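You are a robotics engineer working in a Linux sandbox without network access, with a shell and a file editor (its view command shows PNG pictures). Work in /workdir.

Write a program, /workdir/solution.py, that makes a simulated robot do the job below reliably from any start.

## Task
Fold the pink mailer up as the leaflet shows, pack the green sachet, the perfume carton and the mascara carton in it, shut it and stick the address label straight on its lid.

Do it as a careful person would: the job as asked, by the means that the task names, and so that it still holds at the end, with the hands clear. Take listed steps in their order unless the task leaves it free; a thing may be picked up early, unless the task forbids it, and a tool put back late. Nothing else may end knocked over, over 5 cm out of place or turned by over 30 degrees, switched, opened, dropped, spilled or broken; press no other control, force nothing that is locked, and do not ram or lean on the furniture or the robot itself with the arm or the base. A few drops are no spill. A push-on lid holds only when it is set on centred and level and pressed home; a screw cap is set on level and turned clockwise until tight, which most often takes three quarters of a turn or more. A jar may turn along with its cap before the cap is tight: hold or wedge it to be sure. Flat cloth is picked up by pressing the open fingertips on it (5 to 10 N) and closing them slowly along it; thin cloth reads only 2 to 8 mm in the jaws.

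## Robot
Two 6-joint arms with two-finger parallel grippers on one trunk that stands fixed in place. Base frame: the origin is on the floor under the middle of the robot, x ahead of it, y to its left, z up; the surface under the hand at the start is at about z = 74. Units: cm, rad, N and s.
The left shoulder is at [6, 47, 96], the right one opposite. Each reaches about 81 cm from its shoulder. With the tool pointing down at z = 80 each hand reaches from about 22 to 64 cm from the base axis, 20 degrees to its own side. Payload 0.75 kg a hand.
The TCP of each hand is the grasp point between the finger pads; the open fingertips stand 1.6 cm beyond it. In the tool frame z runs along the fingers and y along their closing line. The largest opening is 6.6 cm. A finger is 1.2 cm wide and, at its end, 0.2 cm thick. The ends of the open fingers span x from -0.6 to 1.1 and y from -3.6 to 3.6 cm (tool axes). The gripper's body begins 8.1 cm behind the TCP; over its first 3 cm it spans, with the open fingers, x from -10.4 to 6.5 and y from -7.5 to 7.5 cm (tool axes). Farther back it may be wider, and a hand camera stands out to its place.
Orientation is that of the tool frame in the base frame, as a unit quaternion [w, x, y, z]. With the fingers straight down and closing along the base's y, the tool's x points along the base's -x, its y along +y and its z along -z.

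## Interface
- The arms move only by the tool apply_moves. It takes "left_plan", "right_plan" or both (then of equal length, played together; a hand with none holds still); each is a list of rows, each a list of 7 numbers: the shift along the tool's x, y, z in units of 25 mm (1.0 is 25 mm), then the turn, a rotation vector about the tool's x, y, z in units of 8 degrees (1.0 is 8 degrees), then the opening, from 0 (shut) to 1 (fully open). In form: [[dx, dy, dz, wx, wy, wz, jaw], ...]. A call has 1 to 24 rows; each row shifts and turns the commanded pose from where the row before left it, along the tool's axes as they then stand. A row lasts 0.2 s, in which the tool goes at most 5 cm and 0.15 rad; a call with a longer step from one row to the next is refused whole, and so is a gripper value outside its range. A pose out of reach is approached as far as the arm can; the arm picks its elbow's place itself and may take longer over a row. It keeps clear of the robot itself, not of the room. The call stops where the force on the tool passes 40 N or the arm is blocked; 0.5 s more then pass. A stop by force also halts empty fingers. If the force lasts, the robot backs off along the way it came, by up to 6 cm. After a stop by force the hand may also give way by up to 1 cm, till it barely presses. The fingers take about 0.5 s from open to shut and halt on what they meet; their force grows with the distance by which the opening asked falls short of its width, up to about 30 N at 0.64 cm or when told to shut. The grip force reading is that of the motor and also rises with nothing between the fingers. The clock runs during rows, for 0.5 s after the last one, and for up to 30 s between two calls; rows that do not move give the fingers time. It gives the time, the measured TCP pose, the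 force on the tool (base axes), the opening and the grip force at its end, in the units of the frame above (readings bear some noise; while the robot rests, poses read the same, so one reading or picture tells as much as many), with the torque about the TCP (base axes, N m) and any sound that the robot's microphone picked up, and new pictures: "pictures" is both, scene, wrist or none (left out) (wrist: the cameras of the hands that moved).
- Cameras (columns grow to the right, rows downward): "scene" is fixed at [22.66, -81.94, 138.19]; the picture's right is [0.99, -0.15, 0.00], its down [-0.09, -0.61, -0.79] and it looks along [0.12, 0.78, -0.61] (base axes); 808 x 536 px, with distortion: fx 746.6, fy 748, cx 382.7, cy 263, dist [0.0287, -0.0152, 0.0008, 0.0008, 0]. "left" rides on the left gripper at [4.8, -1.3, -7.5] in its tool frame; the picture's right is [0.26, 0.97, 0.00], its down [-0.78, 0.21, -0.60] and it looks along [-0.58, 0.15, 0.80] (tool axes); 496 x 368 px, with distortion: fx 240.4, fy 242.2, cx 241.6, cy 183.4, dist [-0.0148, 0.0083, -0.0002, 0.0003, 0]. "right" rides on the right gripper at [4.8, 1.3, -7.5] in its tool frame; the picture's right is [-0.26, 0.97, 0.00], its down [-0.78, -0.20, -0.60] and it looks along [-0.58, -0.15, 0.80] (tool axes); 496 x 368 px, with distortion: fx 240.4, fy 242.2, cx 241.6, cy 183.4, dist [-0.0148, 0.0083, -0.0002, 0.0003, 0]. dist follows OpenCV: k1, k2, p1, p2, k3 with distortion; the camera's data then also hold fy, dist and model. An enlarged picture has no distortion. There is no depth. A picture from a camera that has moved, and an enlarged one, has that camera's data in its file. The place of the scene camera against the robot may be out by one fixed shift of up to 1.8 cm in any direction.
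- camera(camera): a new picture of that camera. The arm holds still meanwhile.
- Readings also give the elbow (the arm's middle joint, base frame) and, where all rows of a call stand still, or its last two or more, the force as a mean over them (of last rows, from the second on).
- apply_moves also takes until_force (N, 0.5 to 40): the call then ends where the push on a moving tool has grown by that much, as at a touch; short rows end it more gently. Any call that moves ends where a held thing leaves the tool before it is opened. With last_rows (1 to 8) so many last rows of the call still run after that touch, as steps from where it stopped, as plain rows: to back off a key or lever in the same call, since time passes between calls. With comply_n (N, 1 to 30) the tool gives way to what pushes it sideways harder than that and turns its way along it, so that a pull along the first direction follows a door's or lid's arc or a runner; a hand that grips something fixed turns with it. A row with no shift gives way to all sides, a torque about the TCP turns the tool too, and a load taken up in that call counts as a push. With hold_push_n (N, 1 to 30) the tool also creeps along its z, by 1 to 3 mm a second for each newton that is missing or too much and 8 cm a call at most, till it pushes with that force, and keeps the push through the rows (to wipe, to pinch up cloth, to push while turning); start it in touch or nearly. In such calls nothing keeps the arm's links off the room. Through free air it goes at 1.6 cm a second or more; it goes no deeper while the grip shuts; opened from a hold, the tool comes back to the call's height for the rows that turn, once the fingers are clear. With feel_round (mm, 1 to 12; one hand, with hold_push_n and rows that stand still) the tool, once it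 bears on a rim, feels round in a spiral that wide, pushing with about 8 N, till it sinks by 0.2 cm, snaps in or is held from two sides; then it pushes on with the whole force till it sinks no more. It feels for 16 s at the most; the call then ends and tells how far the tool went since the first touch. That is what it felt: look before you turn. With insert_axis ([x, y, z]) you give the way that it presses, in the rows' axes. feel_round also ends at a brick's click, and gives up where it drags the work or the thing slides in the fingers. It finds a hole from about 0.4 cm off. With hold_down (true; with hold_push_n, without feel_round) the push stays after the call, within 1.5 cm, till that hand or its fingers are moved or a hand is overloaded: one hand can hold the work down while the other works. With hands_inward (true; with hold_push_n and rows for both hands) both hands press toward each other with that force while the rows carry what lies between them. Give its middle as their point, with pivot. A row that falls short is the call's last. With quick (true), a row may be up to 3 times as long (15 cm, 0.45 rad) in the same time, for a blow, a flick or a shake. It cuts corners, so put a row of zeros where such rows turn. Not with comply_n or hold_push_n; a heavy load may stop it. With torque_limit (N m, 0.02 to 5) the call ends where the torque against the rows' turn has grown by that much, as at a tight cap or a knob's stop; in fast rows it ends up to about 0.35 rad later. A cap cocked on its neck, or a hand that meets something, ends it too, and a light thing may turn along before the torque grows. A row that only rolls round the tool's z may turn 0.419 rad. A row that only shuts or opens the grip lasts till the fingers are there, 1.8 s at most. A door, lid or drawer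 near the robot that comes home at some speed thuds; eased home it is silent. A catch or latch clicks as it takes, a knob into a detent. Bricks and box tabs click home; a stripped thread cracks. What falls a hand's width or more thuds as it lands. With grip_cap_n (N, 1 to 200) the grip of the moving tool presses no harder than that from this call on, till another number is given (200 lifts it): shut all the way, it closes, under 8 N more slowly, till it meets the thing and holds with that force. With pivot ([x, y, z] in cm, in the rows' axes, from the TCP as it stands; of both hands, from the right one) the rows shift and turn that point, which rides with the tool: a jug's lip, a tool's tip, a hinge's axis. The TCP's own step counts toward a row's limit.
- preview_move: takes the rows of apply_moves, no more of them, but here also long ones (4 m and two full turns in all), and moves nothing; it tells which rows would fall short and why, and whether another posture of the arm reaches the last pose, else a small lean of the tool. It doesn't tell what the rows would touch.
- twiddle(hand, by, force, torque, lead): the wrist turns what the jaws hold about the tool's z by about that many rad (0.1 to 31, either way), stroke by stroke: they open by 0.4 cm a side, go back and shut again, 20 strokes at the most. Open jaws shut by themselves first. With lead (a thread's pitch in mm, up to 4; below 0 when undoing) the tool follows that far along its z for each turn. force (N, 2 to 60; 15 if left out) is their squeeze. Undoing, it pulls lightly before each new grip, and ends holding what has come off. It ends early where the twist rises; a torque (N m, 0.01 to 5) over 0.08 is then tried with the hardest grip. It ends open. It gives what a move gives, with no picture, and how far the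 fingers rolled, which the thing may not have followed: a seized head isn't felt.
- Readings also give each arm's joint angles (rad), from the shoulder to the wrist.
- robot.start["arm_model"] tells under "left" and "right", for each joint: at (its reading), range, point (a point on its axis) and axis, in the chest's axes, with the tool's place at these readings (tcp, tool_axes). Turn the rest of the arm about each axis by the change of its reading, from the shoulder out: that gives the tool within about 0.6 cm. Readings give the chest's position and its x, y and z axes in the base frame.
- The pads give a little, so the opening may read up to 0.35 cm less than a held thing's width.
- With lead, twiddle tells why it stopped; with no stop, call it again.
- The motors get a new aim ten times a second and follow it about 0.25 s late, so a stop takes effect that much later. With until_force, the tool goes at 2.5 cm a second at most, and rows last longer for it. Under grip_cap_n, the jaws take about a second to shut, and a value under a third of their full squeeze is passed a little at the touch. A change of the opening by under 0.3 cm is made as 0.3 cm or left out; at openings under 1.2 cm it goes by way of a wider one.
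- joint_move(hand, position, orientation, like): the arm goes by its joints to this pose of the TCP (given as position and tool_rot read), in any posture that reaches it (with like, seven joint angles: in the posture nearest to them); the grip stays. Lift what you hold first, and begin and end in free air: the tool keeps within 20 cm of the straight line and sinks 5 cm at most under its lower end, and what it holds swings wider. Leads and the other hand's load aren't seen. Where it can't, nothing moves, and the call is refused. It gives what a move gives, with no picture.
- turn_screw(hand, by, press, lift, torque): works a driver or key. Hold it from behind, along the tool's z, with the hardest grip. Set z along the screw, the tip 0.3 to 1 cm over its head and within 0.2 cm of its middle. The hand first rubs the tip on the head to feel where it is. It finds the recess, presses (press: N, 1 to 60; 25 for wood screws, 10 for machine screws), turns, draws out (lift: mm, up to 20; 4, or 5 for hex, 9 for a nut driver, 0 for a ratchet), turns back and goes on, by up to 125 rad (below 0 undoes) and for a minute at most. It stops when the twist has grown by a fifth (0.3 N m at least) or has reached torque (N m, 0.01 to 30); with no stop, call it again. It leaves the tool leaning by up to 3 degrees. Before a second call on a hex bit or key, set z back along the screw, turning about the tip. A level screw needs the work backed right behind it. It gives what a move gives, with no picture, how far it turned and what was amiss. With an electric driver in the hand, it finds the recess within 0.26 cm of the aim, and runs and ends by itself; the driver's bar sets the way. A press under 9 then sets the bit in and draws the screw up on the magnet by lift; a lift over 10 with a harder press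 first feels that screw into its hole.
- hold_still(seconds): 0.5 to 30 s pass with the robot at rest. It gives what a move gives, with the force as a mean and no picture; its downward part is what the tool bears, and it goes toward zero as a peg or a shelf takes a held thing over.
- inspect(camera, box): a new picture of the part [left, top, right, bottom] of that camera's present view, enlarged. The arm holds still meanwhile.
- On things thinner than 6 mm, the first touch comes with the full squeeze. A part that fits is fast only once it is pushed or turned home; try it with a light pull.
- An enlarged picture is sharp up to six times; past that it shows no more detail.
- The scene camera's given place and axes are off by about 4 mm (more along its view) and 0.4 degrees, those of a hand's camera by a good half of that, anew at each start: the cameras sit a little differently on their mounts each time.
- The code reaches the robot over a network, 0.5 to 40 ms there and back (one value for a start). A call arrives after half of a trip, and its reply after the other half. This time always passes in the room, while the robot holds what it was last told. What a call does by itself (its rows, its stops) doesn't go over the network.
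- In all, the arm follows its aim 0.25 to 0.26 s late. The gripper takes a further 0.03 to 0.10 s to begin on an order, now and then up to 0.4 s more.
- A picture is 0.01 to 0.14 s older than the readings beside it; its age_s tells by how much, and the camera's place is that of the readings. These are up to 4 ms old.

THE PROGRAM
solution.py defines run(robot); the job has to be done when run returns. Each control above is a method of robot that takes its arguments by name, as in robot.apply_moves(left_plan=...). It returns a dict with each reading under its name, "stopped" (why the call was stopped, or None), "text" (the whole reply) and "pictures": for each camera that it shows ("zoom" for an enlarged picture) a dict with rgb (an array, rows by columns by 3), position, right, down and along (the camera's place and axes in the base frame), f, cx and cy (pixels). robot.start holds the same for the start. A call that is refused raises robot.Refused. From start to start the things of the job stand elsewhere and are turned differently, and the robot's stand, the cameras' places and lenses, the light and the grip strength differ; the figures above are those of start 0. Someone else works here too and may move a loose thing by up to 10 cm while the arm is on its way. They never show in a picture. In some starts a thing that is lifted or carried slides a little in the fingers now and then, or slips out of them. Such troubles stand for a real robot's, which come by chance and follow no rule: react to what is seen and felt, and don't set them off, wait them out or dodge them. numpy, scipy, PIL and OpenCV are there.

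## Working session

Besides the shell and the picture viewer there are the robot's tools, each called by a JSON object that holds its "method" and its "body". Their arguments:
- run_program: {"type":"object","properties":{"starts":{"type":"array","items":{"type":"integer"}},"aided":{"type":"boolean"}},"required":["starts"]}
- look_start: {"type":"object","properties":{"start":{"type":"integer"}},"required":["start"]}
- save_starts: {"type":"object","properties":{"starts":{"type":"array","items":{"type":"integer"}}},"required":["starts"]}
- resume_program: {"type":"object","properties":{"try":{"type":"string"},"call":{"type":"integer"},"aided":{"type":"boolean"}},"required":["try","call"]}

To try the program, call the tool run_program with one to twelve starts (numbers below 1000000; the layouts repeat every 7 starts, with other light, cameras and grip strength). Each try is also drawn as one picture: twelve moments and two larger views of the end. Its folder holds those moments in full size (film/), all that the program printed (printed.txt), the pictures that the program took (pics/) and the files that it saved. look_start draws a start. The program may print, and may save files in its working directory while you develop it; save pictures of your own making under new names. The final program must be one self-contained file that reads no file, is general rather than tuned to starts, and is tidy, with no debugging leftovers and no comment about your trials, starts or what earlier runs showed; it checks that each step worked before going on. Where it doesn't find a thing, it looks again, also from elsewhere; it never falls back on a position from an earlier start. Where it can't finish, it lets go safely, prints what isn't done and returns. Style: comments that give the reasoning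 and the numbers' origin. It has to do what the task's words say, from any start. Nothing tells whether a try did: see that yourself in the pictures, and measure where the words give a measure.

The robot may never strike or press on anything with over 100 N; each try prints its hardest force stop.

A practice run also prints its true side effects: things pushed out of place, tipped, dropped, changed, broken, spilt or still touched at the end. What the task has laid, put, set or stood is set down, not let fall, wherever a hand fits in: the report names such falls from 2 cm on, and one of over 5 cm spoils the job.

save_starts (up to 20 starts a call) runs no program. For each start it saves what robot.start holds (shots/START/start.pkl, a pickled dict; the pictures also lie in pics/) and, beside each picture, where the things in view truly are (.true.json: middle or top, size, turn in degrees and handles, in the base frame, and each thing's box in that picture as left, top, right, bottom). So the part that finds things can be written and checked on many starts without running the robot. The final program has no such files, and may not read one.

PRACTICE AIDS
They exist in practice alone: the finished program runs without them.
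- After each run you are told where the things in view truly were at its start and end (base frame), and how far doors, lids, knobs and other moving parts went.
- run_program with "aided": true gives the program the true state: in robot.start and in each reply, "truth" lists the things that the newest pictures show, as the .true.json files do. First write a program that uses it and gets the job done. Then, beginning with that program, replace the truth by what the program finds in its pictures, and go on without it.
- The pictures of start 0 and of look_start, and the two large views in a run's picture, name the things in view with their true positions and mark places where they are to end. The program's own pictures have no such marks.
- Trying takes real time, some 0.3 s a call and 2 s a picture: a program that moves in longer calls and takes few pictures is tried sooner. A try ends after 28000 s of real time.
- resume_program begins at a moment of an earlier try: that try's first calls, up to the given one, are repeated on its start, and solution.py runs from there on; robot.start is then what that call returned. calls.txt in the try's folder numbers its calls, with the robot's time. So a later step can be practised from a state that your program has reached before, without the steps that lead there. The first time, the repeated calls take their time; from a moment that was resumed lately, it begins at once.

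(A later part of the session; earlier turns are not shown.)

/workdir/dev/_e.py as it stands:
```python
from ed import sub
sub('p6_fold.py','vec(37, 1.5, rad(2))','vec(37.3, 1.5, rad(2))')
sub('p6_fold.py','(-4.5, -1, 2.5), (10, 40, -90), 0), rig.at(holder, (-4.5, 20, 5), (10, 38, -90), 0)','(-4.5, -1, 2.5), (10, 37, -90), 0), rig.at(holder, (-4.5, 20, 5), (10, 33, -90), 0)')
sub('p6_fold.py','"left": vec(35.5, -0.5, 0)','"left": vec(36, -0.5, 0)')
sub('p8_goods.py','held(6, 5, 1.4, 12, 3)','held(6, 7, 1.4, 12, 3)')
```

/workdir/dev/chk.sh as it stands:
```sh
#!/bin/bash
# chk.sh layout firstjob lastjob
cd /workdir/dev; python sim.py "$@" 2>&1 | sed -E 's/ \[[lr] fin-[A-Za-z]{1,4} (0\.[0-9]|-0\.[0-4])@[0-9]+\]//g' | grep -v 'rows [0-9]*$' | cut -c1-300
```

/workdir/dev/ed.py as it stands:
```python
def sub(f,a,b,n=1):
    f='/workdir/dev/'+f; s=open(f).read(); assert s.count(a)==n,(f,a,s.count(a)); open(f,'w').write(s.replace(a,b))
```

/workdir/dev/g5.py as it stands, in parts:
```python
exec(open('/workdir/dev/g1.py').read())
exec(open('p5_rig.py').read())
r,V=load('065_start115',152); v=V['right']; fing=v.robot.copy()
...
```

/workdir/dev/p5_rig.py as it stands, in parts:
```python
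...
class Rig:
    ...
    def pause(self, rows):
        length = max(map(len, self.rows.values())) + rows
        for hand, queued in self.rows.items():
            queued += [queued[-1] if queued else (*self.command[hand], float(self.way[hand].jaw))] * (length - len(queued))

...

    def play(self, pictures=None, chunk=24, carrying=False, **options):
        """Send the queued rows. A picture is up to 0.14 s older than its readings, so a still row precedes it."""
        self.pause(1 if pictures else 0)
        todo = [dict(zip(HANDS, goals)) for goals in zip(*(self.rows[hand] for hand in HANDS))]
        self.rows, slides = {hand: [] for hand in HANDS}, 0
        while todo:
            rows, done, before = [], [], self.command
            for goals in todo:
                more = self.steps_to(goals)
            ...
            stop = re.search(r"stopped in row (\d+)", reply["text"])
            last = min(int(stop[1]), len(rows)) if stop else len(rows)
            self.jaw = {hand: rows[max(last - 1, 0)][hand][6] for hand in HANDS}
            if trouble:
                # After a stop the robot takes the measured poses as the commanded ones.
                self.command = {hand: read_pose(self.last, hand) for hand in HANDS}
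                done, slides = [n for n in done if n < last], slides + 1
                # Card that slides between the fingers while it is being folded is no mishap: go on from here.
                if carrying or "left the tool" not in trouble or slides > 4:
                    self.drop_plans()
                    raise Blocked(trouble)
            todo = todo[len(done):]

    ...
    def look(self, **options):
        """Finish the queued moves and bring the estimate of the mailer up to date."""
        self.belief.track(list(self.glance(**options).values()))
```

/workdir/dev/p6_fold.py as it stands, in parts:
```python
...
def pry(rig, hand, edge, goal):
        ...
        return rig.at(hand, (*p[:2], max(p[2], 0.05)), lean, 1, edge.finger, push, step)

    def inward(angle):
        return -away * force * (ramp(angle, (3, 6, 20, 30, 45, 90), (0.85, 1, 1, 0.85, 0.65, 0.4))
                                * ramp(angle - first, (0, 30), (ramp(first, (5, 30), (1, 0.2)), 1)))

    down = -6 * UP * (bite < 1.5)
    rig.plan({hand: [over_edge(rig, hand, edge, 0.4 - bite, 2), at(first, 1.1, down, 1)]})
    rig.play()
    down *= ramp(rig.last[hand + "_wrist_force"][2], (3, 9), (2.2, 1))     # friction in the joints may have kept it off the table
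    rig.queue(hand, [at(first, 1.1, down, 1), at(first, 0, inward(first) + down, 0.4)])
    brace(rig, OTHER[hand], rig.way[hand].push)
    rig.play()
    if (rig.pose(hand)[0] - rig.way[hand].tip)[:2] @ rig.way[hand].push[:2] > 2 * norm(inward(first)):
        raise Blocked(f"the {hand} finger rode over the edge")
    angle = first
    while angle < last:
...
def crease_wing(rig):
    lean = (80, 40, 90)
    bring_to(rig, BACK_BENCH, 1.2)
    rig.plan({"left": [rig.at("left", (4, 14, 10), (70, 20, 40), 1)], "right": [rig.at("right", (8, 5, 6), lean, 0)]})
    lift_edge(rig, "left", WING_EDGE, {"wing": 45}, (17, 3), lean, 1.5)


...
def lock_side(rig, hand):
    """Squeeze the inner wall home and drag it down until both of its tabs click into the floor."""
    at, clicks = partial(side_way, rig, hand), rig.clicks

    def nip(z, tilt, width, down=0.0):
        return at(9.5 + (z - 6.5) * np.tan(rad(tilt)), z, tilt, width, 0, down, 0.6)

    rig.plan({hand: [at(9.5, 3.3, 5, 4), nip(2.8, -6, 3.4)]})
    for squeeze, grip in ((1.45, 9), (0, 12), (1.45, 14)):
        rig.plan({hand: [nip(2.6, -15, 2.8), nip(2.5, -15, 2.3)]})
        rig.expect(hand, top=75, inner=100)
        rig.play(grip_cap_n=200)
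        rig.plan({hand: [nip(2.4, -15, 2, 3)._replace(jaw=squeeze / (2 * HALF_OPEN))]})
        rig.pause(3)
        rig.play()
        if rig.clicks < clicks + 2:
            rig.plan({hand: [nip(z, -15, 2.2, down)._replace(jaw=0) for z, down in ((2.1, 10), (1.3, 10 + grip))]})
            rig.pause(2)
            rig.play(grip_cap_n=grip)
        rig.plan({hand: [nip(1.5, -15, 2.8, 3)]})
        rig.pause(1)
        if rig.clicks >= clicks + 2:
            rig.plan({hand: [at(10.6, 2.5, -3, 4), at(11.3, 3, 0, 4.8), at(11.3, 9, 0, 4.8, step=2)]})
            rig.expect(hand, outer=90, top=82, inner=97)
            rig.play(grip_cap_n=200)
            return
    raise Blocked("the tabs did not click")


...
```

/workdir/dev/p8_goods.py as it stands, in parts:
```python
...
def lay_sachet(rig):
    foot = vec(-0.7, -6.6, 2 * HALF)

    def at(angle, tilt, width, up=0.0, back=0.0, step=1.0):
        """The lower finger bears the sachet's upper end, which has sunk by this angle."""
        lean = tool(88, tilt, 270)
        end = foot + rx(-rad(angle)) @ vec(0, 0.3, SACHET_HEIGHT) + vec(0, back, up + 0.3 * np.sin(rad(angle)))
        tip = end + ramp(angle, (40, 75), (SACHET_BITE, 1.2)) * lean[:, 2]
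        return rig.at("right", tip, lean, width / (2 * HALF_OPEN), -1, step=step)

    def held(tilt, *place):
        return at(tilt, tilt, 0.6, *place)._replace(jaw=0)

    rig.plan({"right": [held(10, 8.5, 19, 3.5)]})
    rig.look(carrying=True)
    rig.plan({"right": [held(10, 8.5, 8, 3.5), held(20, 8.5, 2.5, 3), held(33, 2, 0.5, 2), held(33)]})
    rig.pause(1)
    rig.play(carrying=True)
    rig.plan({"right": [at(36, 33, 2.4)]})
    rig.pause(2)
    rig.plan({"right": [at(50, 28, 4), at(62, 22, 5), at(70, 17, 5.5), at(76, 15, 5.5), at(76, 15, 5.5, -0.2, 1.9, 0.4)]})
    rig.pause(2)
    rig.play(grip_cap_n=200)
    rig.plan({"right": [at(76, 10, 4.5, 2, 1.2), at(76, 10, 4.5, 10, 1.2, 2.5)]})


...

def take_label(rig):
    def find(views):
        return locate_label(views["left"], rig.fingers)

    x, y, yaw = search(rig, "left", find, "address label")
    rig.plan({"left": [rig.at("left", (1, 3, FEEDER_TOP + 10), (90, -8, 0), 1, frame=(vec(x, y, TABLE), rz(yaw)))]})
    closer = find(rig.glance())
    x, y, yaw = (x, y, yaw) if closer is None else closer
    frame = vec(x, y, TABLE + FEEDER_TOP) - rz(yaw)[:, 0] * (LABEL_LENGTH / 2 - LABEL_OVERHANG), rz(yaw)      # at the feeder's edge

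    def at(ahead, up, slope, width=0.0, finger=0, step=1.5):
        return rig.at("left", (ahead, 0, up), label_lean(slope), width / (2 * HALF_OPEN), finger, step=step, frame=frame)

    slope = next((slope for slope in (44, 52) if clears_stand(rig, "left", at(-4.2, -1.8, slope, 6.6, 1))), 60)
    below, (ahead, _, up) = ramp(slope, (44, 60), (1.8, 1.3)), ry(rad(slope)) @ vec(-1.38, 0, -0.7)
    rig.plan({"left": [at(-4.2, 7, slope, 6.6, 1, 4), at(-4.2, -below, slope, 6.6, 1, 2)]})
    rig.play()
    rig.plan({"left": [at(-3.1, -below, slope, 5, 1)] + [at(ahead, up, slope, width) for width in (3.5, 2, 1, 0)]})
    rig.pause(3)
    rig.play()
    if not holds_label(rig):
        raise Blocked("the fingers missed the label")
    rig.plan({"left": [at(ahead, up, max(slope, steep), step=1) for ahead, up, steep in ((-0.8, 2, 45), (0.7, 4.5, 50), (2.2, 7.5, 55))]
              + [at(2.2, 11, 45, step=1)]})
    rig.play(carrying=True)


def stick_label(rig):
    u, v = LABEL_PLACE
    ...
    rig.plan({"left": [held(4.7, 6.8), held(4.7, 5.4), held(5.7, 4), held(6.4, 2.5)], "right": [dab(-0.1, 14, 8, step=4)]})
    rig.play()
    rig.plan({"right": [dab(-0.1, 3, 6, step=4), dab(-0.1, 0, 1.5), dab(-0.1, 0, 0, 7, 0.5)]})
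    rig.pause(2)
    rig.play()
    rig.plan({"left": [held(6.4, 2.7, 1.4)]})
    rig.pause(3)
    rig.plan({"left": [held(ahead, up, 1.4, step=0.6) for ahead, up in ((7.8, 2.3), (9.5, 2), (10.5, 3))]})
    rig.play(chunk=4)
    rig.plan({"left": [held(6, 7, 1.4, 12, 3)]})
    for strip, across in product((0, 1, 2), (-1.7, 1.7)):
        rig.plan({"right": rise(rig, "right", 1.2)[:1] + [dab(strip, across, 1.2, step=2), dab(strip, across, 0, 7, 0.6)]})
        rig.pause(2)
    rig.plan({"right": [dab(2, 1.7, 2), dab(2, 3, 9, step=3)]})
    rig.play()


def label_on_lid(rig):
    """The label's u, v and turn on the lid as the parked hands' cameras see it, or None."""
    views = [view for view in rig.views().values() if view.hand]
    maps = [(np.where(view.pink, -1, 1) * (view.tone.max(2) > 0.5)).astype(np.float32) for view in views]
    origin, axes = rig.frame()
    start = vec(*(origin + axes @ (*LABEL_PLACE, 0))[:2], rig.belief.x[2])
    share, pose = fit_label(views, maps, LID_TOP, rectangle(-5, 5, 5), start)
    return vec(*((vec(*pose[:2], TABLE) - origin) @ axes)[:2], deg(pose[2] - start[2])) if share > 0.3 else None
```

```bash
cd /workdir/dev; python - <<'EOF'
from ed import sub
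f='p6_fold.py'
sub(f,'{"wing": 45}','{"wing": 57}')
f='p5_rig.py'
sub(f,'def play(self, pictures=None, chunk=24, carrying=False, **options):','def play(self, pictures=None, chunk=24, carrying=False, insist=False, **options):')
sub(f,'''                if carrying or "left the tool" not in trouble or slides > 4:''','''                if carrying or slides > 4 or not ("left the tool" in trouble or insist and slides < 3):''')
f='p8_goods.py'
sub(f,'''    rig.pause(3)
    rig.play()
    if not holds_label''','''    rig.pause(3)
    rig.play(insist=True)
    if not holds_label''')
sub(f,'''step=1)]})
    rig.play(carrying=True)


def stick''','''step=1)]})
    rig.play(insist=True)


def stick''')
s=open(f).read(); a=s.index('    take_label(rig)\n'); b=s.index('def label_on_lid')
t=s[a:b].replace('rig.look(carrying=True)','rig.look(insist=True)').replace('rig.play()','rig.play(insist=True)').replace('rig.play(chunk=4)','rig.play(chunk=4, insist=True)')
open(f,'w').write(s[:a]+t+s[b:])
EOF
./chk.sh 0 1 1 | grep "crease_wing\|pry" | cut -c1-200; cd ../runs; for s in 068_start127 068_start128 068_start131 068_start133; do grep "flatten_wing\|done: lock the right" -A1 $s/log.txt | grep -v "^--" | cut -c1-170 | tail -8; done | head -24
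```

```text
pry:117<lift_edge rows 4 [l rail-cmd 0.4@2]
pry:113<raise_front rows 9 [r rail-Rw 0.7@4]
pry:117<raise_front rows 4 [l brkt-cmd 0.6@3] [r rail-Rw 0.7@2]
pry:127<raise_front rows 17 [l brkt-cmd 0.3@0] [r rail-Rw 0.7@6]
>> done: lock the right side wall 132 391
133 397 flatten_wing<achieve l 4.9 15.3 12.8 F -4 2 2 w5.2/0; r -1.2 2.9 0.2 F -0 1 20 w0.0/23; B=88 | 37.1 3.5 2.8
134 400 flatten_wing<achieve l 5.8 11.0 12.9 F -4 4 4 w0.2/33;  | 37.1 3.5 2.8
135 406 park<withdraw l 4.3 18.5 14.0 F -1 0 -4 w5.5/0; r -1.2 3.1 1.0 F 5 -4 -3 w0.0/23; Lid=1 Lw=-3 | 37.0 3.4 2.8
>> done: lock the right side wall 124 366
125 373 flatten_wing<achieve l 5.1 13.9 12.8 F -4 3 1 w5.2/0; r -1.3 3.0 0.2 F -5 5 20 w0.0/22; F=88 B=88 | 36.7 4.4 3.7
126 376 flatten_wing<achieve l 5.7 10.9 12.8 F -3 4 3 w0.2/29;  | 36.7 4.4 3.7
127 381 park<withdraw l 4.1 18.5 14.0 F -2 1 -4 w5.6/0; r -1.4 3.0 0.9 F 5 -5 -4 w0.0/22; Lid=1 Lw=-3 | 36.7 4.3 3.6
>> done: lock the right side wall 130 378
131 384 flatten_wing<achieve l 4.3 13.8 12.7 F -3 3 2 w5.2/0; r -1.5 2.7 0.2 F 1 -0 20 w0.0/22; B=88 | 37.5 4.2 4.0
132 387 flatten_wing<achieve l 5.4 11.1 12.7 F -4 4 4 w0.2/28;  | 37.5 4.2 3.9
133 392 park<withdraw l 6.0 17.0 12.9 F 5 -1 -3 w5.3/0; r -1.6 2.7 0.2 F 3 -3 3 w0.0/22; B=89 Lw=-3 | 37.4 4.1 3.9
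>> done: lock the right side wall 128 377
129 384 flatten_wing<achieve l 4.7 13.8 13.0 F -4 2 2 w5.2/0; r -1.4 2.8 0.2 F -1 1 19 w0.0/17; B=88 Lbe=86 | 37.7 4.2 2.7
130 387 flatten_wing<achieve l 5.7 10.8 12.9 F -5 5 2 w0.2/24;  | 37.7 4.2 2.6
131 392 park<withdraw l 5.4 17.8 13.7 F 0 1 -4 w5.3/0; r -1.4 2.9 0.2 F 3 -5 -0 w0.0/17; Lw=-4 | 37.7 4.1 2.6
```

```bash
cd /workdir/runs; awk '/done: fold the ears/{f=1} /done: lock the right/{exit} f' 068_start132/log.txt | grep "lift_side\|raise_side\|roll_side\|lock_side\|unroll\|press_ridge\|!!\|>>\|LOOK" | cut -c1-170 | tail -34; for s in 068_start1*; do echo $s $(awk '/done: lock the right/{f=1} /done: lock the left/{exit} f' $s/log.txt | grep -o "Lw=[-0-9]*" | tr '\n' ' '); done
```

```text
107 310 lift_side<fold_side r 0.2 14.8 9.4 F 8 -5 -5 w0.2/26; Ro=52 Rt=2 Ri=18 | 36.7 3.6 1.0
108 313 lift_side<fold_side r -0.1 17.1 7.7 F 6 -4 -3 w5.2/0; Ro=22 Ri=25 | 36.7 3.6 0.9
   LOOK 0.8s pose err 0.2 -0.2 0.2 | Lfe 93/90 Lbe 90/87 Rt 8/3 Ri 21/25 | unseen ['Rt', 'Ri']
109 317 lift_side<fold_side r -3.5 14.1 3.9 F 3 -1 0 w0.2/26; Ro=38 Rt=-0 Ri=10 | 36.7 3.6 0.9
110 320 lift_side<fold_side r -3.5 15.6 0.9 F -4 5 5 w0.3/26; Ro=6 Rt=73 Ri=33 | 36.6 3.6 0.7
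112 328 lift_side<fold_side r -3.5 13.5 4.9 F -3 4 -3 w0.3/26; Ro=47 Rt=47 Ri=17 | 36.6 3.6 0.7
113 331 lift_side<fold_side r -4.0 14.4 12.1 F -1 1 -4 w5.2/0; Rt=42 Ri=23 | 36.6 3.1 0.6
   LOOK 0.9s pose err 0.1 0.5 0.0 | Lbe 91/87 Ro 19/47? Rt 48/42 Ri 18/23 | unseen ['Rt', 'Ri']
114 335 raise_side<fold_side r -0.7 15.4 1.1 F -5 5 5 w0.0/20; Ro=19 Rt=43 | 36.7 3.6 0.9
115 338 raise_side<fold_side r -0.4 9.6 5.0 F -2 6 2 w0.0/20; Ro=86 Rt=41 Ri=24 | 37.1 4.1 3.1
117 345 raise_side<fold_side r -1.0 15.7 5.2 F 5 -4 -4 w4.8/0; Ro=48 | 37.1 4.0 3.1
   LOOK 0.8s pose err 0.1 -0.3 -0.1 | Lbe 92/87 Ro 55/48 Rt 44/41 Ri 16/24 | unseen ['Rt', 'Ri']
118 349 roll_side<fold_side r -1.0 7.8 5.8 F -1 4 -4 w4.8/0; Ro=87 Rt=46 Ri=34 | 37.1 4.0 3.2
119 351 roll_side<fold_side r -0.8 7.3 4.6 F -3 4 2 w4.5/0; Ro=88 Rt=67 Ri=49 | 37.1 4.0 3.2
120 354 roll_side<fold_side l -2.9 13.9 11.5 F 4 -4 -2 w0.0/19;  | 37.1 4.0 3.4
121 355 lock_side<fold_side r -0.6 9.2 2.7 F 1 -5 3 w2.1/8; Ro=91 Rt=73 Ri=98 Rfe=93 | 37.2 3.5 3.9
  !! ['stopped in row 3 (right hand): the held thing left the tool; the commanded pose is now the measured one']
122 357 lock_side<fold_side r -0.6 9.2 2.7 F 1 0 2 w1.4/23; Rt=68 Ri=112 Rfe=90 Rbe=90 | 37.2 3.8 3.9
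123 358 lock_side<fold_side l -2.9 14.1 11.5 F -0 1 1 w0.0/18; r -0.7 9.3 2.8 F 2 -3 3 w1.4/22;  | 37.1 3.6 3.6
124 359 lock_side<fold_side r -1.3 9.7 0.6 F 4 -5 16 w1.8/8; Rt=75 Ri=105 | 36.8 3.4 3.6
125 362 lock_side<fold_side r -1.2 9.5 2.1 F 4 -8 -4 w2.3/0;  | 37.1 3.9 2.0 z75.1 t3
126 363 lock_side<fold_side r -1.0 9.2 2.8 F 4 -5 3 w0.9/26; Rt=74 Ri=106 | 37.1 3.5 3.0 z75.3 t7
127 365 lock_side<fold_side r -1.3 9.7 0.6 F 3 -4 20 w1.6/13; Rt=77 Ri=104 | 37.0 3.4 2.5
128 367 lock_side<fold_side r -1.1 9.6 2.0 F 6 -9 -4 w2.3/0;  | 37.2 3.8 2.0 z75.0 t3
129 368 lock_side<fold_side r -1.2 9.6 1.9 F 4 -7 -3 w1.4/5; Rt=75 Ri=105 | 37.2 3.3 2.0 z74.9 t4
130 370 lock_side<fold_side r -1.3 9.9 0.5 F 4 -6 22 w1.7/14; Lfe=89 | 37.1 3.2 1.9
>> trouble locking the right side wall: the tabs did not click
131 374 unroll_side<fold_side l -1.2 3.0 2.8 F 0 -0 2 w0.0/19; r -1.2 7.6 4.2 F 4 -5 -3 w4.5/0; Rt=74 | 37.0 4.9 1.8
132 378 unroll_side<fold_side l -1.5 3.0 0.1 F -3 4 21 w0.0/18; r -1.2 15.6 5.4 F 4 -4 -5 w4.9/0;  | 37.1 4.8 1.9
   LOOK 1.0s pose err 0.1 -0.1 -0.1 | Ri 69/105 Rbe 93/90 | unseen ['Rt', 'Ri']
133 384 press_ridge<fold_side r -1.1 9.0 8.4 F 0 -1 -4 w0.0/20; Ro=90 Rt=76 Ri=103 | 37.1 4.8 1.9
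  !! ['heard: click, click']
134 387 press_ridge<fold_side r -1.1 8.5 8.3 F -1 1 -6 w0.0/20; F=88 B=88 Rt=81 Ri=98 | 37.1 4.8 1.9
   LOOK 1.0s pose err 0.1 -0.1 0.1 | Ri 95/98 | unseen ['Rt']
068_start127 Lw=-3
068_start128 Lw=-3
068_start129 Lw=-3
068_start130 Lw=-1
068_start131 Lw=-3
068_start132 Lw=-3
068_start133 Lw=-4
```

```bash
cd /workdir/dev; sed -n 30,45p p1_motion.py; cat p3_view.py; sed -n '1,/def track/p' p4_belief.py
```

```text
    c, s = np.cos(a), np.sin(a)
    return np.array([[c, 0, s], [0, 1, 0], [-s, 0, c]])


def rz(a):
    c, s = np.cos(a), np.sin(a)
    return np.array([[c, -s, 0], [s, c, 0], [0, 0, 1]])


rad, deg, norm, ramp = np.radians, np.degrees, np.linalg.norm, np.interp
DOWN = np.diag([-1.0, 1.0, -1.0])


def vec(*a):
    return np.array(a, float)



PINK = 0.19         # log(R B / G^2) is about 0.36 on the card and 0 or less on table, block and goods


def pinkness(rgb):
    log = np.log(rgb + 0.04)
    return log[..., 0] - 2 * log[..., 1] + log[..., 2]


def table_colour(picture):
    """The pale table fills the brighter part of a first picture; it gives the camera's gain and cast."""
    rgb = cv2.blur(picture["rgb"].astype(np.float32), (5, 5))[::4, ::4].reshape(-1, 3)
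    rgb = rgb[pinkness(rgb / 200) < PINK - 0.07]
    return np.median(rgb[rgb[:, 2] >= np.percentile(rgb[:, 2], 75)], axis=0)


class View:
    """One picture with its camera, and the colour maps that the fitting reads."""

    def __init__(self, picture, white, hand=None, q=None):
        self.hand, self.q, self.spread = hand, q, SHOT_SPREAD * (1 if hand else 0.2)
        self.rgb = picture["rgb"]
        self.eye = np.array(picture["position"], float)
        self.axes = Rotation.from_matrix(np.array([picture[k] for k in ("right", "down", "along")]).T).as_matrix()
        self.given = self.eye, self.axes
        self.focal = vec(picture["f"], picture.get("fy", picture["f"]))
        self.centre = vec(picture["cx"], picture["cy"])
        self.dist = np.array(picture.get("dist", np.zeros(5)), float)
        self.tone = cv2.GaussianBlur(self.rgb.astype(np.float32), (0, 0), 0.7) / white     # 1 on the lit table
        self.colour = np.dstack([pinkness(self.tone), np.log(self.tone + 0.04).mean(2)])
        self.pink = cv2.GaussianBlur(self.colour[..., 0], (0, 0), 0.8) > PINK
        # The robot is black. Opening keeps the card's own dark cut edges, which are thin, out of its mask.
        bright = self.tone.max(2)
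        dark = (bright < 0.31) | ((bright < 0.48) & ~self.pink)
        self.robot = cv2.morphologyEx(dark.astype(np.uint8), cv2.MORPH_OPEN, np.ones((7, 7), np.uint8))
        self.pink &= self.robot == 0
        # Pink speaks for the card and pale grey against it. Dark or coloured things may just stand in front of it.
        bare = np.clip((bright - 0.45) / 0.2, 0, 1) * (self.tone.min(2) > 0.72 * bright)
        self.evidence = (np.where(self.pink, 1, -bare) * (self.robot == 0)).astype(np.float32)
        self.maps = np.dstack([self.colour, self.pink, self.robot]).astype(np.float32)

    def project(self, points):
        """Pixels and depths of base-frame points."""
        c = (points - self.eye) @ self.axes
        x = c[..., :2] / np.maximum(c[..., 2:], 0.2)
        r2 = np.minimum((x * x).sum(-1, keepdims=True), 2.0)
        k1, k2, p1, p2 = self.dist[:4]
        x = x * (1 + k1 * r2 + k2 * r2 * r2 + 2 * np.clip(x, -2, 2) @ vec(p2, p1)[:, None]) + vec(p2, p1) * r2
        return x * self.focal + self.centre, c[..., 2]

    def rays(self, pixels):
        K = np.array([[self.focal[0], 0, self.centre[0]], [0, self.focal[1], self.centre[1]], [0, 0, 1]])
        x = cv2.undistortPoints(np.asarray(pixels, float).reshape(-1, 1, 2), K, self.dist).reshape(-1, 2)
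        return np.c_[x, np.ones(len(x))] @ self.axes.T

    def on_level(self, pixels, z):
        d = self.rays(pixels)
        return self.eye + d * ((z - self.eye[2]) / d[:, 2])[:, None]

    def sample(self, pixels, maps=None):
        p = pixels.astype(np.float32)
        return cv2.remap(self.maps if maps is None else maps, p[..., 0], p[..., 1], cv2.INTER_LINEAR, borderMode=cv2.BORDER_REPLICATE)

    def inside(self, pixels, margin=3):
        h, w = self.rgb.shape[:2]
        return (pixels > margin).all(-1) & (pixels < vec(w - 1 - margin, h - 1 - margin)).all(-1)


def rims_seen(view, state, R, t, panels=None):
    """The rim points of the faces turned to the camera: number, place, pixel, picture normal, and how
    many pixels a centimetre's shift along each base axis moves them along that normal."""
    bent = np.abs(np.r_[9, state[6:]]) > 0.45       # a crease that is nearly flat shows no edge
    keep = bent[RIM_CREASE]
    k = np.nonzero(keep if panels is None else keep & panels[RIM_PANEL])[0]
    i = RIM_PANEL[k]
    normal = R[i, :, 2]
    P = np.einsum("nij,nj->ni", R[i], RIM_POINT[k]) + t[i]
    facing = ((view.eye - P) * normal).sum(1)
    P += normal * (np.sign(facing) * HALF)[:, None]
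    pixel, depth = view.project(P)
    ok = (depth > 2) & view.inside(pixel) & (np.abs(facing) > 0.1 * norm(view.eye - P, axis=1))
    ok[ok] = ~hidden(R, t, view.eye, P[ok], i[ok])
    k, i, normal, P, pixel, depth = (x[ok] for x in (k, i, normal, P, pixel, depth))
    out = np.einsum("nij,nj->ni", R[i], RIM_OUT[k])
    plane = np.cross(np.cross(normal, out), P - view.eye)
    plane *= np.sign((plane * out).sum(1))[:, None]
    n = (plane @ view.axes)[:, :2]
    size = norm(n, axis=1)[:, None]
    return k, P, pixel, n / size, plane / size * (view.focal[0] / depth)[:, None]


def find_edges(view, pixel, n, reach):
    """For each rim point the offset along n of the likeliest edge with pink on its inner side (nan: none)."""
    span = int(min(reach.max(), 40)) + 6
    steps = np.arange(-span, span + 1.0)
    line = pixel[:, None] + steps[:, None] * n[:, None]
    across = n[:, None, ::-1] * vec(1, -1)
    seen = sum(view.sample(line + a * across) for a in (-1.5, 0, 1.5)) / 3
    change = seen[:, 2:, :2] - seen[:, :-2, :2]
    strength = np.hypot(np.minimum(change[..., 0], 0) * 1.3, change[..., 1])
    a, b, c = strength[:, 1:-3], strength[:, 2:-2], strength[:, 3:-1]
    steps = steps[3:-3]
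    good = (b > a) & (b >= c) & (b > 0.045) & (seen[:, :-6, 2] > 0.6) & (seen[:, 6:, 3] < 0.3)
    good &= (np.abs(steps) < reach[:, None]) & view.inside(line[:, 3:-3])
    merit = np.where(good, np.minimum(b, 0.15) * np.exp(-1.5 * (steps / reach[:, None]) ** 2), 0)
    rows, best = np.arange(len(pixel)), merit.argmax(1)
    a, b, c = a[rows, best], b[rows, best], c[rows, best]
    offset = steps[best] + 0.5 * (a - c) / np.minimum(a - 2 * b + c, -1e-6)
    return np.where(merit[rows, best] > 0, offset, np.nan), seen[:, span, 3] > 0.3


class Probe:
    """Scores a state of the mailer against one view, in square centimetres of card explained."""

    def __init__(self, view, centre):
        stride = 4 if view.hand is None else 8      # rays about 0.6 cm apart where they meet the card
        pixels = np.argwhere(view.evidence[::stride, ::stride] != 0)[:, ::-1] * stride
        rays = view.rays(pixels)
        near = norm(np.cross(rays, centre - view.eye), axis=1) < 38 * norm(rays, axis=1)
        self.view, self.rays = view, rays[near].T.astype(np.float32)
        self.votes = view.evidence[pixels[near, 1], pixels[near, 0]] / 3

    def area(self, R, t):
        """The evidence inside the model's silhouette: each panel covers a cone of rays."""
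        covered = np.zeros(len(self.votes), bool)
        for outline, axes, shift in zip(OUTLINE, R, t):
            corners = outline @ axes.T + shift - self.view.eye
            walls = np.cross(corners, np.roll(corners, -1, 0))
            covered |= (walls * np.sign(walls[0] @ corners.mean(0))).astype(np.float32).dot(self.rays).min(0) > 0
        return self.votes @ covered

    def rims(self, state, R, t, panels):
        """The length of rim that lies on an edge, less the share that would by chance."""
        _, P, pixel, n, _ = rims_seen(self.view, state, R, t, panels)
        if len(P) == 0:
            return 0
        reach = np.clip(0.25 * self.view.focal[0] / norm(P - self.view.eye, axis=1), 2.5, 7)
        offset, behind_robot = find_edges(self.view, pixel, n, reach)
        return RIM_SPACING * (np.nan_to_num(1 - 0.5 * (offset / reach) ** 2) - 0.4)[~behind_robot].sum()


# What is estimated: the mailer's state, the scene camera's offset, and for each arm six joint
# offsets, its mount on the stand and its camera's mount on the gripper.
BOX, SCENE = slice(0, 22), slice(22, 28)
ARM = {"left": slice(28, 46), "right": slice(46, 64)}
SIZE = 64
ARM_SPREAD = np.r_[rad([1.0, 0.4, 0.4, 3, 3, 3]), 0.7, 0.4, 0.3, rad([0.35, 0.35, 0.1]), [0.2] * 3, rad([0.15] * 3)]
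SCENE_SPREAD = np.r_[[1.2] * 3, rad([0.4] * 3)]
SHOT_SPREAD = np.r_[[0.1] * 3, rad([0.25] * 3)]    # noise of the readings that place one picture
# Outline of the left hand's open fingertips as its camera sees them (the right hand's is its mirror image).
FINGER_OUTLINE = np.array([[[1.38, 4.27, -0.97], [0.83, 3.22, 1.65], [-0.19, 3.22, 1.65], [-0.78, 3.24, -0.97]],
                           [[-1.06, -3.58, -0.97], [-0.2, -3.35, 1.65], [0.86, -3.36, 1.65], [1.38, -4.47, -0.97]]])


def true_chain(hand, q, x):
    """chain() with the arm's estimated errors."""
    e = x[ARM[hand]]
    p, R, points, axes = chain(hand, q + e[:6])
    B, S = rotv(e[9:12]), SHOULDER[hand]
    return S + e[6:9] + B @ (p - S), B @ R, S + e[6:9] + (points - S) @ B.T, axes @ B.T


def aim(view, x, jitter=np.zeros(6)):
    """Put the view's camera where the estimate x has it; gives how its shift and turn depend on x."""
    J = np.zeros((6, SIZE))
    if view.hand is None:
        eye, axes = view.given[0] + x[SCENE][:3], rotv(x[SCENE][3:]) @ view.given[1]
        J[:, SCENE] = np.eye(6)
    else:
        p0, R0 = chain(view.hand, view.q)[:2]
        p, R, points, spin = true_chain(view.hand, view.q, x)
        mount = x[ARM[view.hand]][12:]
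        eye = p + R @ ((view.given[0] - p0) @ R0 + mount[:3])
        axes = R @ rotv(mount[3:]) @ R0.T @ view.given[1]
        I, O = np.eye(3), np.zeros((3, 3))
        J[:, ARM[view.hand]] = np.block([[np.cross(spin, eye - points).T, I, np.cross(I, eye - points[0]).T, R, O],
                                         [spin.T, O, I, O, R]])
    view.eye, view.axes = eye + jitter[:3], rotv(jitter[3:]) @ axes
    return J


def solve_robustly(J, r, sigma, tolerance, info, pull):
    """A least-squares step that heeds the prior (info, pull) and discounts residuals beyond the tolerance."""
    step = np.zeros(len(pull))
    for _ in range(4):
        w = 1 / (sigma ** 2 * (1 + ((r - J @ step) / tolerance) ** 2) ** 2)
        H = J.T @ (J * w[:, None]) + info
        step = np.linalg.solve(H, J.T @ (w * r) + info @ pull)
    return step, H


def climb(merit, start, strides):
    """Hill-climb on x, y and yaw, the first three numbers; a stride of 1 cm goes with 3 degrees.

    The shifts run along the thing's own axes, as do the ridges in the merit of a long outline."""
    best = merit(start)
    for stride in strides:
        moves = np.r_[np.eye(3, len(start)), -np.eye(3, len(start))] * stride
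        moves[:, :3] = moves[:, :3] @ rz(start[2]).T * (1, 1, rad(3))
        for _ in range(8):
            merits = [merit(start + move) for move in moves]
            if max(merits) <= best:
                break
            best, start = max(merits), start + moves[np.argmax(merits)]
    return best, start


def slide(probes, state, strides):
    """The state moved over the table to where its silhouettes fit best."""
    def merit(candidate):
        R, t = placed(candidate)
        return sum(probe.area(R, t) for probe in probes) - 0.5 * norm((candidate - state)[:3] * (1, 1, 19))

    return climb(merit, state, strides)[1]


def best_match(views, maps, level, shapes):
    """Score (cm^2) and x, y, yaw of the best fit of flat (outline, weight) shapes to maps seen on a level plane."""
    cell, half = 0.5, 64
    xs, ys = np.arange(-10, 90, cell), np.arange(-65, 65, cell)
    grid = np.dstack([*np.meshgrid(xs, ys), np.full((len(ys), len(xs)), TABLE + level)])
    evidence = np.zeros(grid.shape[:2], np.float32)
    for view, image in zip(views, maps):
        pixel, depth = view.project(grid)
        evidence += view.sample(pixel, image) * (view.inside(pixel) & (depth > 2))
    best = (-np.inf,)
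    for yaw in rad(np.arange(-180, 180, 4)):
        pattern = np.zeros((2 * half + 1, 2 * half + 1), np.float32)
        for outline, weight in shapes:
            cv2.fillPoly(pattern, [np.round(((outline @ rz(yaw).T)[:, :2] / cell + half) * 16).astype(np.int32)], weight, shift=4)
        _, score, _, (i, j) = cv2.minMaxLoc(cv2.filter2D(evidence, -1, pattern, borderType=cv2.BORDER_CONSTANT))
        best = max(best, (score, xs[i], ys[j], yaw))
    return best[0] * cell ** 2, vec(*best[1:])


def sweep(probes, state, panel, angles, expected):
    """The state with one fold at the best of these angles; where nothing shows, that is the expected one."""
    def merit(candidate):
        R, t = placed(candidate)
        seen = sum(probe.area(R, t) + probe.rims(candidate, R, t, CARRIES[panel]) for probe in probes)
        return seen - 3 * np.log1p((deg(candidate[5 + panel] - expected) / 15) ** 2)

    return max((np.r_[state[:5 + panel], angle, state[6 + panel:]] for angle in angles), key=merit)


class Belief:
    """Mean and covariance of all that is estimated, updated from the card's edges in the pictures."""

    def __init__(self):
        self.x = np.zeros(SIZE)
        self.slack = np.r_[5, 5, 0.3, 0.01, 1e-4, 1e-4, [2e-3] * 16]      # how far the state may drift between looks
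        self.cov = np.diag(np.r_[self.slack, SCENE_SPREAD, ARM_SPREAD, ARM_SPREAD] ** 2)
        self.worked = {}        # the folds that were worked on since they were last seen, with their angles then

    def expect(self, panel, angle):
        """A fold has been worked on: it should be at this angle, but may have stayed where it was."""
        self.worked.setdefault(panel, self.x[5 + panel])
        self.x[5 + panel], self.slack[5 + panel] = angle, rad(3)

    def settle(self, panel, angle):
        """A fold is locked at this angle by its neighbours."""
        self.worked.pop(panel, None)
        self.x[5 + panel], self.slack[5 + panel] = angle, rad(0.7)

    def track(self, views):
```

```bash
cd /workdir/dev && wc -l p*.py && cat mk.sh chk.sh && cat p1_motion.py p2_model.py
```

```text
  100 p1_motion.py
  135 p2_model.py
  140 p3_view.py
  234 p4_belief.py
  113 p4b_things.py
  189 p5_rig.py
  101 p5b_park.py
  520 p6_fold.py
  125 p7_shut.py
  236 p8_goods.py
   68 p9_job.py
   10 pk.py
   13 pr.py
 1984 total
#!/bin/bash
# dev build: parts + logging harness + optional scripts
cd /workdir/dev; cat p1_motion.py p2_model.py p3_view.py p4_belief.py p4b_things.py p5_rig.py p5b_park.py p6_fold.py p7_shut.py p8_goods.py p9_job.py d_truth.py d_dev.py "$@" > ../solution.py
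python -c "import ast;ast.parse(open('/workdir/solution.py').read())"
#!/bin/bash
# chk.sh layout firstjob lastjob
cd /workdir/dev; python sim.py "$@" 2>&1 | sed -E 's/ \[[lr] fin-[A-Za-z]{1,4} (0\.[0-9]|-0\.[0-4])@[0-9]+\]//g' | grep -v 'rows [0-9]*$' | cut -c1-300
import re
from collections import namedtuple
from contextlib import suppress
from functools import partial
from itertools import product

import numpy as np
import cv2
from scipy.spatial.transform import Rotation

HANDS = ("left", "right")
TIP = np.array([0.33, 0, 1.65])     # midway between the fingertips, in the tool frame
HALF_OPEN = 3.3     # half of the largest opening


def rotv(v):
    return cv2.Rodrigues(np.asarray(v, float))[0]


def logr(R):
    return Rotation.from_matrix(R).as_rotvec()


def rx(a):
    c, s = np.cos(a), np.sin(a)
    return np.array([[1, 0, 0], [0, c, -s], [0, s, c]])


def ry(a):
    c, s = np.cos(a), np.sin(a)
    return np.array([[c, 0, s], [0, 1, 0], [-s, 0, c]])


def rz(a):
    c, s = np.cos(a), np.sin(a)
    return np.array([[c, -s, 0], [s, c, 0], [0, 0, 1]])


rad, deg, norm, ramp = np.radians, np.degrees, np.linalg.norm, np.interp
DOWN = np.diag([-1.0, 1.0, -1.0])


def vec(*a):
    return np.array(a, float)


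def tool(azimuth, tilt, roll=0):
    """Fingers lean by tilt from straight down toward azimuth. With roll 0 the hand camera hangs
    underneath and the jaws close sideways; with roll +-90 one finger is below the other."""
    return rz(-rad(azimuth)) @ ry(-rad(tilt)) @ DOWN @ rz(-rad(roll))


SHOULDER = {"left": vec(6, 47, 96), "right": vec(6, -47, 96)}
SIDE = {"left": 1, "right": -1}
UPPER, FORE, HAND = vec(5.96, 0, 30), 30.0, 19.97
LOWEST, HIGHEST = vec(-3.03, -1.79, 0.3, -3.03, -1.81, -3.03), vec(3.03, 1.2, 3.08, 3.03, 2.17, 3.03)
STIFFNESS = vec(80, 260, 185, 37, 75, 37)
LAG = vec(4, 11.5, 9.5, 3, 3, 5) * 1e-3
SAG = vec(0, 5.5, -1.5, 0, 0, 0) * 1e-3


def chain(hand, q):
    """TCP, tool axes, and each joint's point and axis, for angles counted the same way on both arms."""
    R = rz(q[0]); p = SHOULDER[hand]
    points, axes = [p, p], [R[:, 2], R[:, 1]]
    R = R @ ry(q[1]); p = p + R @ UPPER
    points.append(p); axes.append(R[:, 1])
    R = R @ ry(q[2]); p = p + FORE * R[:, 2]
    points += [p, p, p]; axes.append(R[:, 2])
    R = R @ rz(q[3]); axes.append(R[:, 1])
    R = R @ ry(q[4]); axes.append(R[:, 2])
    R = R @ rz(q[5])
    return p + HAND * R[:, 2], R, np.array(points), np.array(axes)


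def joints(hand, p, R, near=None):
    """Elbow-up inverse of chain(). The arm stretches toward a wrist place that is out of its reach."""
    w = p - HAND * R[:, 2] - SHOULDER[hand]
    upper, crank = norm(UPPER), np.arctan2(UPPER[0], UPPER[2])
    c = (w @ w - upper ** 2 - FORE ** 2) / (2 * upper * FORE)
    bend, yaw = np.arccos(np.clip(c, -0.97, 0.99)), np.arctan2(w[1], w[0])
    lift = np.arctan2(np.hypot(w[0], w[1]), w[2]) - np.arctan2(FORE * np.sin(bend), upper + FORE * np.cos(bend)) - crank
    M = (rz(yaw) @ ry(lift + bend + crank)).T @ R
    a, b, c = np.arctan2(M[1, 2], M[0, 2]), np.arccos(np.clip(M[2, 2], -1, 1)), np.arctan2(M[2, 1], -M[2, 0])
    q = vec(yaw, lift, bend + crank, a, b, c)
    if near is not None:
        other = q + vec(0, 0, 0, np.pi, -2 * b, np.pi)
        both = [near + (x - near + np.pi) % (2 * np.pi) - np.pi for x in (q, other)]
        q = min(both, key=lambda x: norm(x - near))
    return q


def read_joints(reply, hand):
    a, s = reply[hand + "_joint angles"], -SIDE[hand]
    return vec(s * a[0], a[1], a[3], s * a[4], a[5], s * a[6])


def read_pose(reply, hand):
    w, x, y, z = reply[hand + "_tool_rot"]
    return vec(*reply[hand + "_position"]), Rotation.from_quat([x, y, z, w]).as_matrix()


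TABLE = 74.0
HALF = 0.15         # half of the card's thickness


def blank():
    """The die-cut as {name: (parent, hinge place, direction away from the hinge, outline)}.

    Flat coordinates in cm: u runs toward the lid, v to the left, from the middle of the floor.
    Every outline starts and ends on its own hinge."""
    def both(half):
        return half + [(u, -v) for u, v in half[::-1]]

    def along(half):
        return half + [(-u, v) for u, v in half[::-1]]

    panels = {
        "floor": (None, 0, (0, 0), [(-5.66, 9.31), (5.66, 9.31), (5.66, -9.31), (-5.66, -9.31)]),
        "front": ("floor", 5.66, (-1, 0), both([(-5.66, 8.98), (-11.9, 8.98)])),
        "back": ("floor", 5.66, (1, 0), both([(5.66, 8.98), (11.97, 8.98)])),
        "lid": ("back", 11.97, (1, 0), both([(11.97, 8.18), (22.8, 8.18)])),
        "flap": ("lid", 22.8, (1, 0), both([(22.8, 7.7), (26.3, 7.7), (27.3, 7.43), (28.03, 6.7), (28.3, 5.7)])),
    }
    ear = [(5.9, 8.98), (5.9, 13.75), (6.35, 14.22), (10.05, 14.22), (11.45, 11.7), (11.65, 8.98)]
    wing = [(12.1, 8.18), (12.25, 8.9), (12.6, 9.8), (13.25, 10.8), (14.2, 11.8), (15.6, 12.85), (16.75, 13.55),
            (20.15, 13.55), (22.05, 8.18)]
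    for hand, s in SIDE.items():
        for name, parent, hinge, outline in (
                ("outer", "floor", 9.31, along([(5.7, 9.31), (5.7, 15.64)])),
                ("top", hand + " outer", 15.64, along([(5.3, 15.64), (5.3, 16.33)])),
                ("inner", hand + " top", 16.33, along([(5.3, 16.33), (5.0, 22.33)])),
                ("front ear", "front", 8.98, [(-u, v) for u, v in ear]),
                ("back ear", "back", 8.98, ear),
                ("wing", "lid", 8.18, wing)):
            panels[hand + " " + name] = (parent, hinge, (0, s), [(u, s * v) for u, v in outline])
    return panels


PANELS = blank()
NAMES = list(PANELS)
INDEX = {name: i for i, name in enumerate(NAMES)}
PARENT = [INDEX.get(PANELS[n][0]) for n in NAMES]
OUTLINE = [np.c_[PANELS[n][3], np.zeros(len(PANELS[n][3]))] for n in NAMES]
AWAY = np.array([(*PANELS[n][2], 0) for n in NAMES], float)
HINGE = AWAY * np.array([PANELS[n][1] for n in NAMES])[:, None]
UP = vec(0, 0, 1)
AXIS = np.cross(AWAY, UP)
CARRIES = np.eye(len(NAMES), dtype=bool)        # CARRIES[a, b]: turning hinge a moves panel b
for _i in range(1, len(NAMES)):
    CARRIES[:, _i] |= CARRIES[:, PARENT[_i]]


def inward_sides(outline):
    """Unit normals and offsets of an outline's sides: a point p is inside where normals @ p > offsets."""
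    d = np.roll(outline, -1, 0) - outline
    n = np.cross(UP, d) / norm(d, axis=1)[:, None]
    n *= np.sign(n[0] @ (outline.mean(0) - outline[0]))
    return n, (n * outline).sum(1)


SIDES = [inward_sides(o) for o in OUTLINE]
RIM_SPACING = 0.45


def rim_samples():
    """Points along all rims: panel, place, outward normal and the hinge they lie on (0 for a cut edge)."""
    rows = []
    for i, outline in enumerate(OUTLINE):
        for a, b, n in zip(outline, np.roll(outline, -1, 0), SIDES[i][0]):
            count = max(1, int(norm(b - a) / RIM_SPACING))
            for t in (np.arange(count) + 0.5) / count:
                p = a + (b - a) * t
                crease = [j for j in range(1, len(NAMES)) if (j == i or PARENT[j] == i)
                          and abs((p - HINGE[j]) @ AWAY[j]) < 1e-6
                          and abs(p - (OUTLINE[j][0] + OUTLINE[j][-1]) / 2).max() < norm(OUTLINE[j][0] - OUTLINE[j][-1]) / 2]
                notch = NAMES[i] == "front" and p[0] < -11 and abs(p[1]) < 1.3
                tab = NAMES[i].endswith("inner") and abs(p[1]) > 22.2 and 1.6 < abs(p[0]) < 4.3
                if not notch and not tab:
                    rows.append((i, p, -n, crease[0] if crease else 0))
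    for s in (1, -1):
        for e in (1, -1):
            for u in (2.2, 2.7, 3.2, 3.7):      # the four slots in the floor
                rows += [(0, vec(e * u, s * 8.4, 0), vec(0, s, 0), 0), (0, vec(e * u, s * 8.95, 0), vec(0, -s, 0), 0)]
            rows += [(0, vec(e * 1.8, s * 8.67, 0), vec(e, 0, 0), 0), (0, vec(e * 4.15, s * 8.67, 0), vec(-e, 0, 0), 0)]
    for a in (-0.9, -0.3, 0.3, 0.9):            # the thumb notch in the front wall
        d = vec(np.cos(a), np.sin(a), 0)
        rows.append((INDEX["front"], vec(-11.9, 0, 0) + 1.1 * d, -d, 0))
    return [np.array(column) for column in zip(*rows)]


RIM_PANEL, RIM_POINT, RIM_OUT, RIM_CREASE = rim_samples()


def placed(state):
    """Each panel's rotation and shift from flat coordinates into the base frame.

    state holds the floor's x, y, yaw, lift, two tilts, and then the sixteen fold angles (rad)."""
    R, t = np.empty((len(NAMES), 3, 3)), np.empty((len(NAMES), 3))
    R[0] = rotv((state[4], state[5], 0)) @ rz(state[2])
    t[0] = state[0], state[1], TABLE + HALF + state[3]
    for i in range(1, len(NAMES)):
        p = PARENT[i]
        R[i] = R[p] @ rotv(AXIS[i] * state[5 + i])
        t[i] = t[p] + (R[p] - R[i]) @ HINGE[i]
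    return R, t


def panel_index(hand, name):
    return INDEX[name if name in INDEX else hand + " " + name]


def locate(folds, panel, u, v, behind=0.0):
    """Where a point of the blank's left half gets to, and its panel's axes, in the mailer's frame.

    folds gives degrees by panel name. The point lies behind the card's middle plane by that much,
    toward the face that lay on the table."""
    i, p, R = panel_index("left", panel), vec(u, v, -behind), np.eye(3)
    while i:
        turn = rotv(AXIS[i] * rad(folds[NAMES[i].replace("left ", "")]))
        i, p, R = PARENT[i], HINGE[i] + turn @ (p - HINGE[i]), turn @ R
    return p + HALF * UP, R


def hidden(R, t, eye, points, own):
    """Which points another panel hides from the eye."""
    blocked = np.zeros(len(points), bool)
    for i, (n, offset) in enumerate(SIDES):
        e, p = (eye - t[i]) @ R[i], (points - t[i]) @ R[i]
        side = np.sign(e[2])
        behind = np.nonzero((p[:, 2] * side < HALF - 0.04) & (own != i))[0]
        p = p[behind]
        hit = p + (e - p) * ((side * HALF - p[:, 2]) / (e[2] - p[:, 2] + 1e-9))[:, None]
        blocked[behind[(hit @ n.T > offset + 0.01).all(1)]] = True
    return blocked
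```

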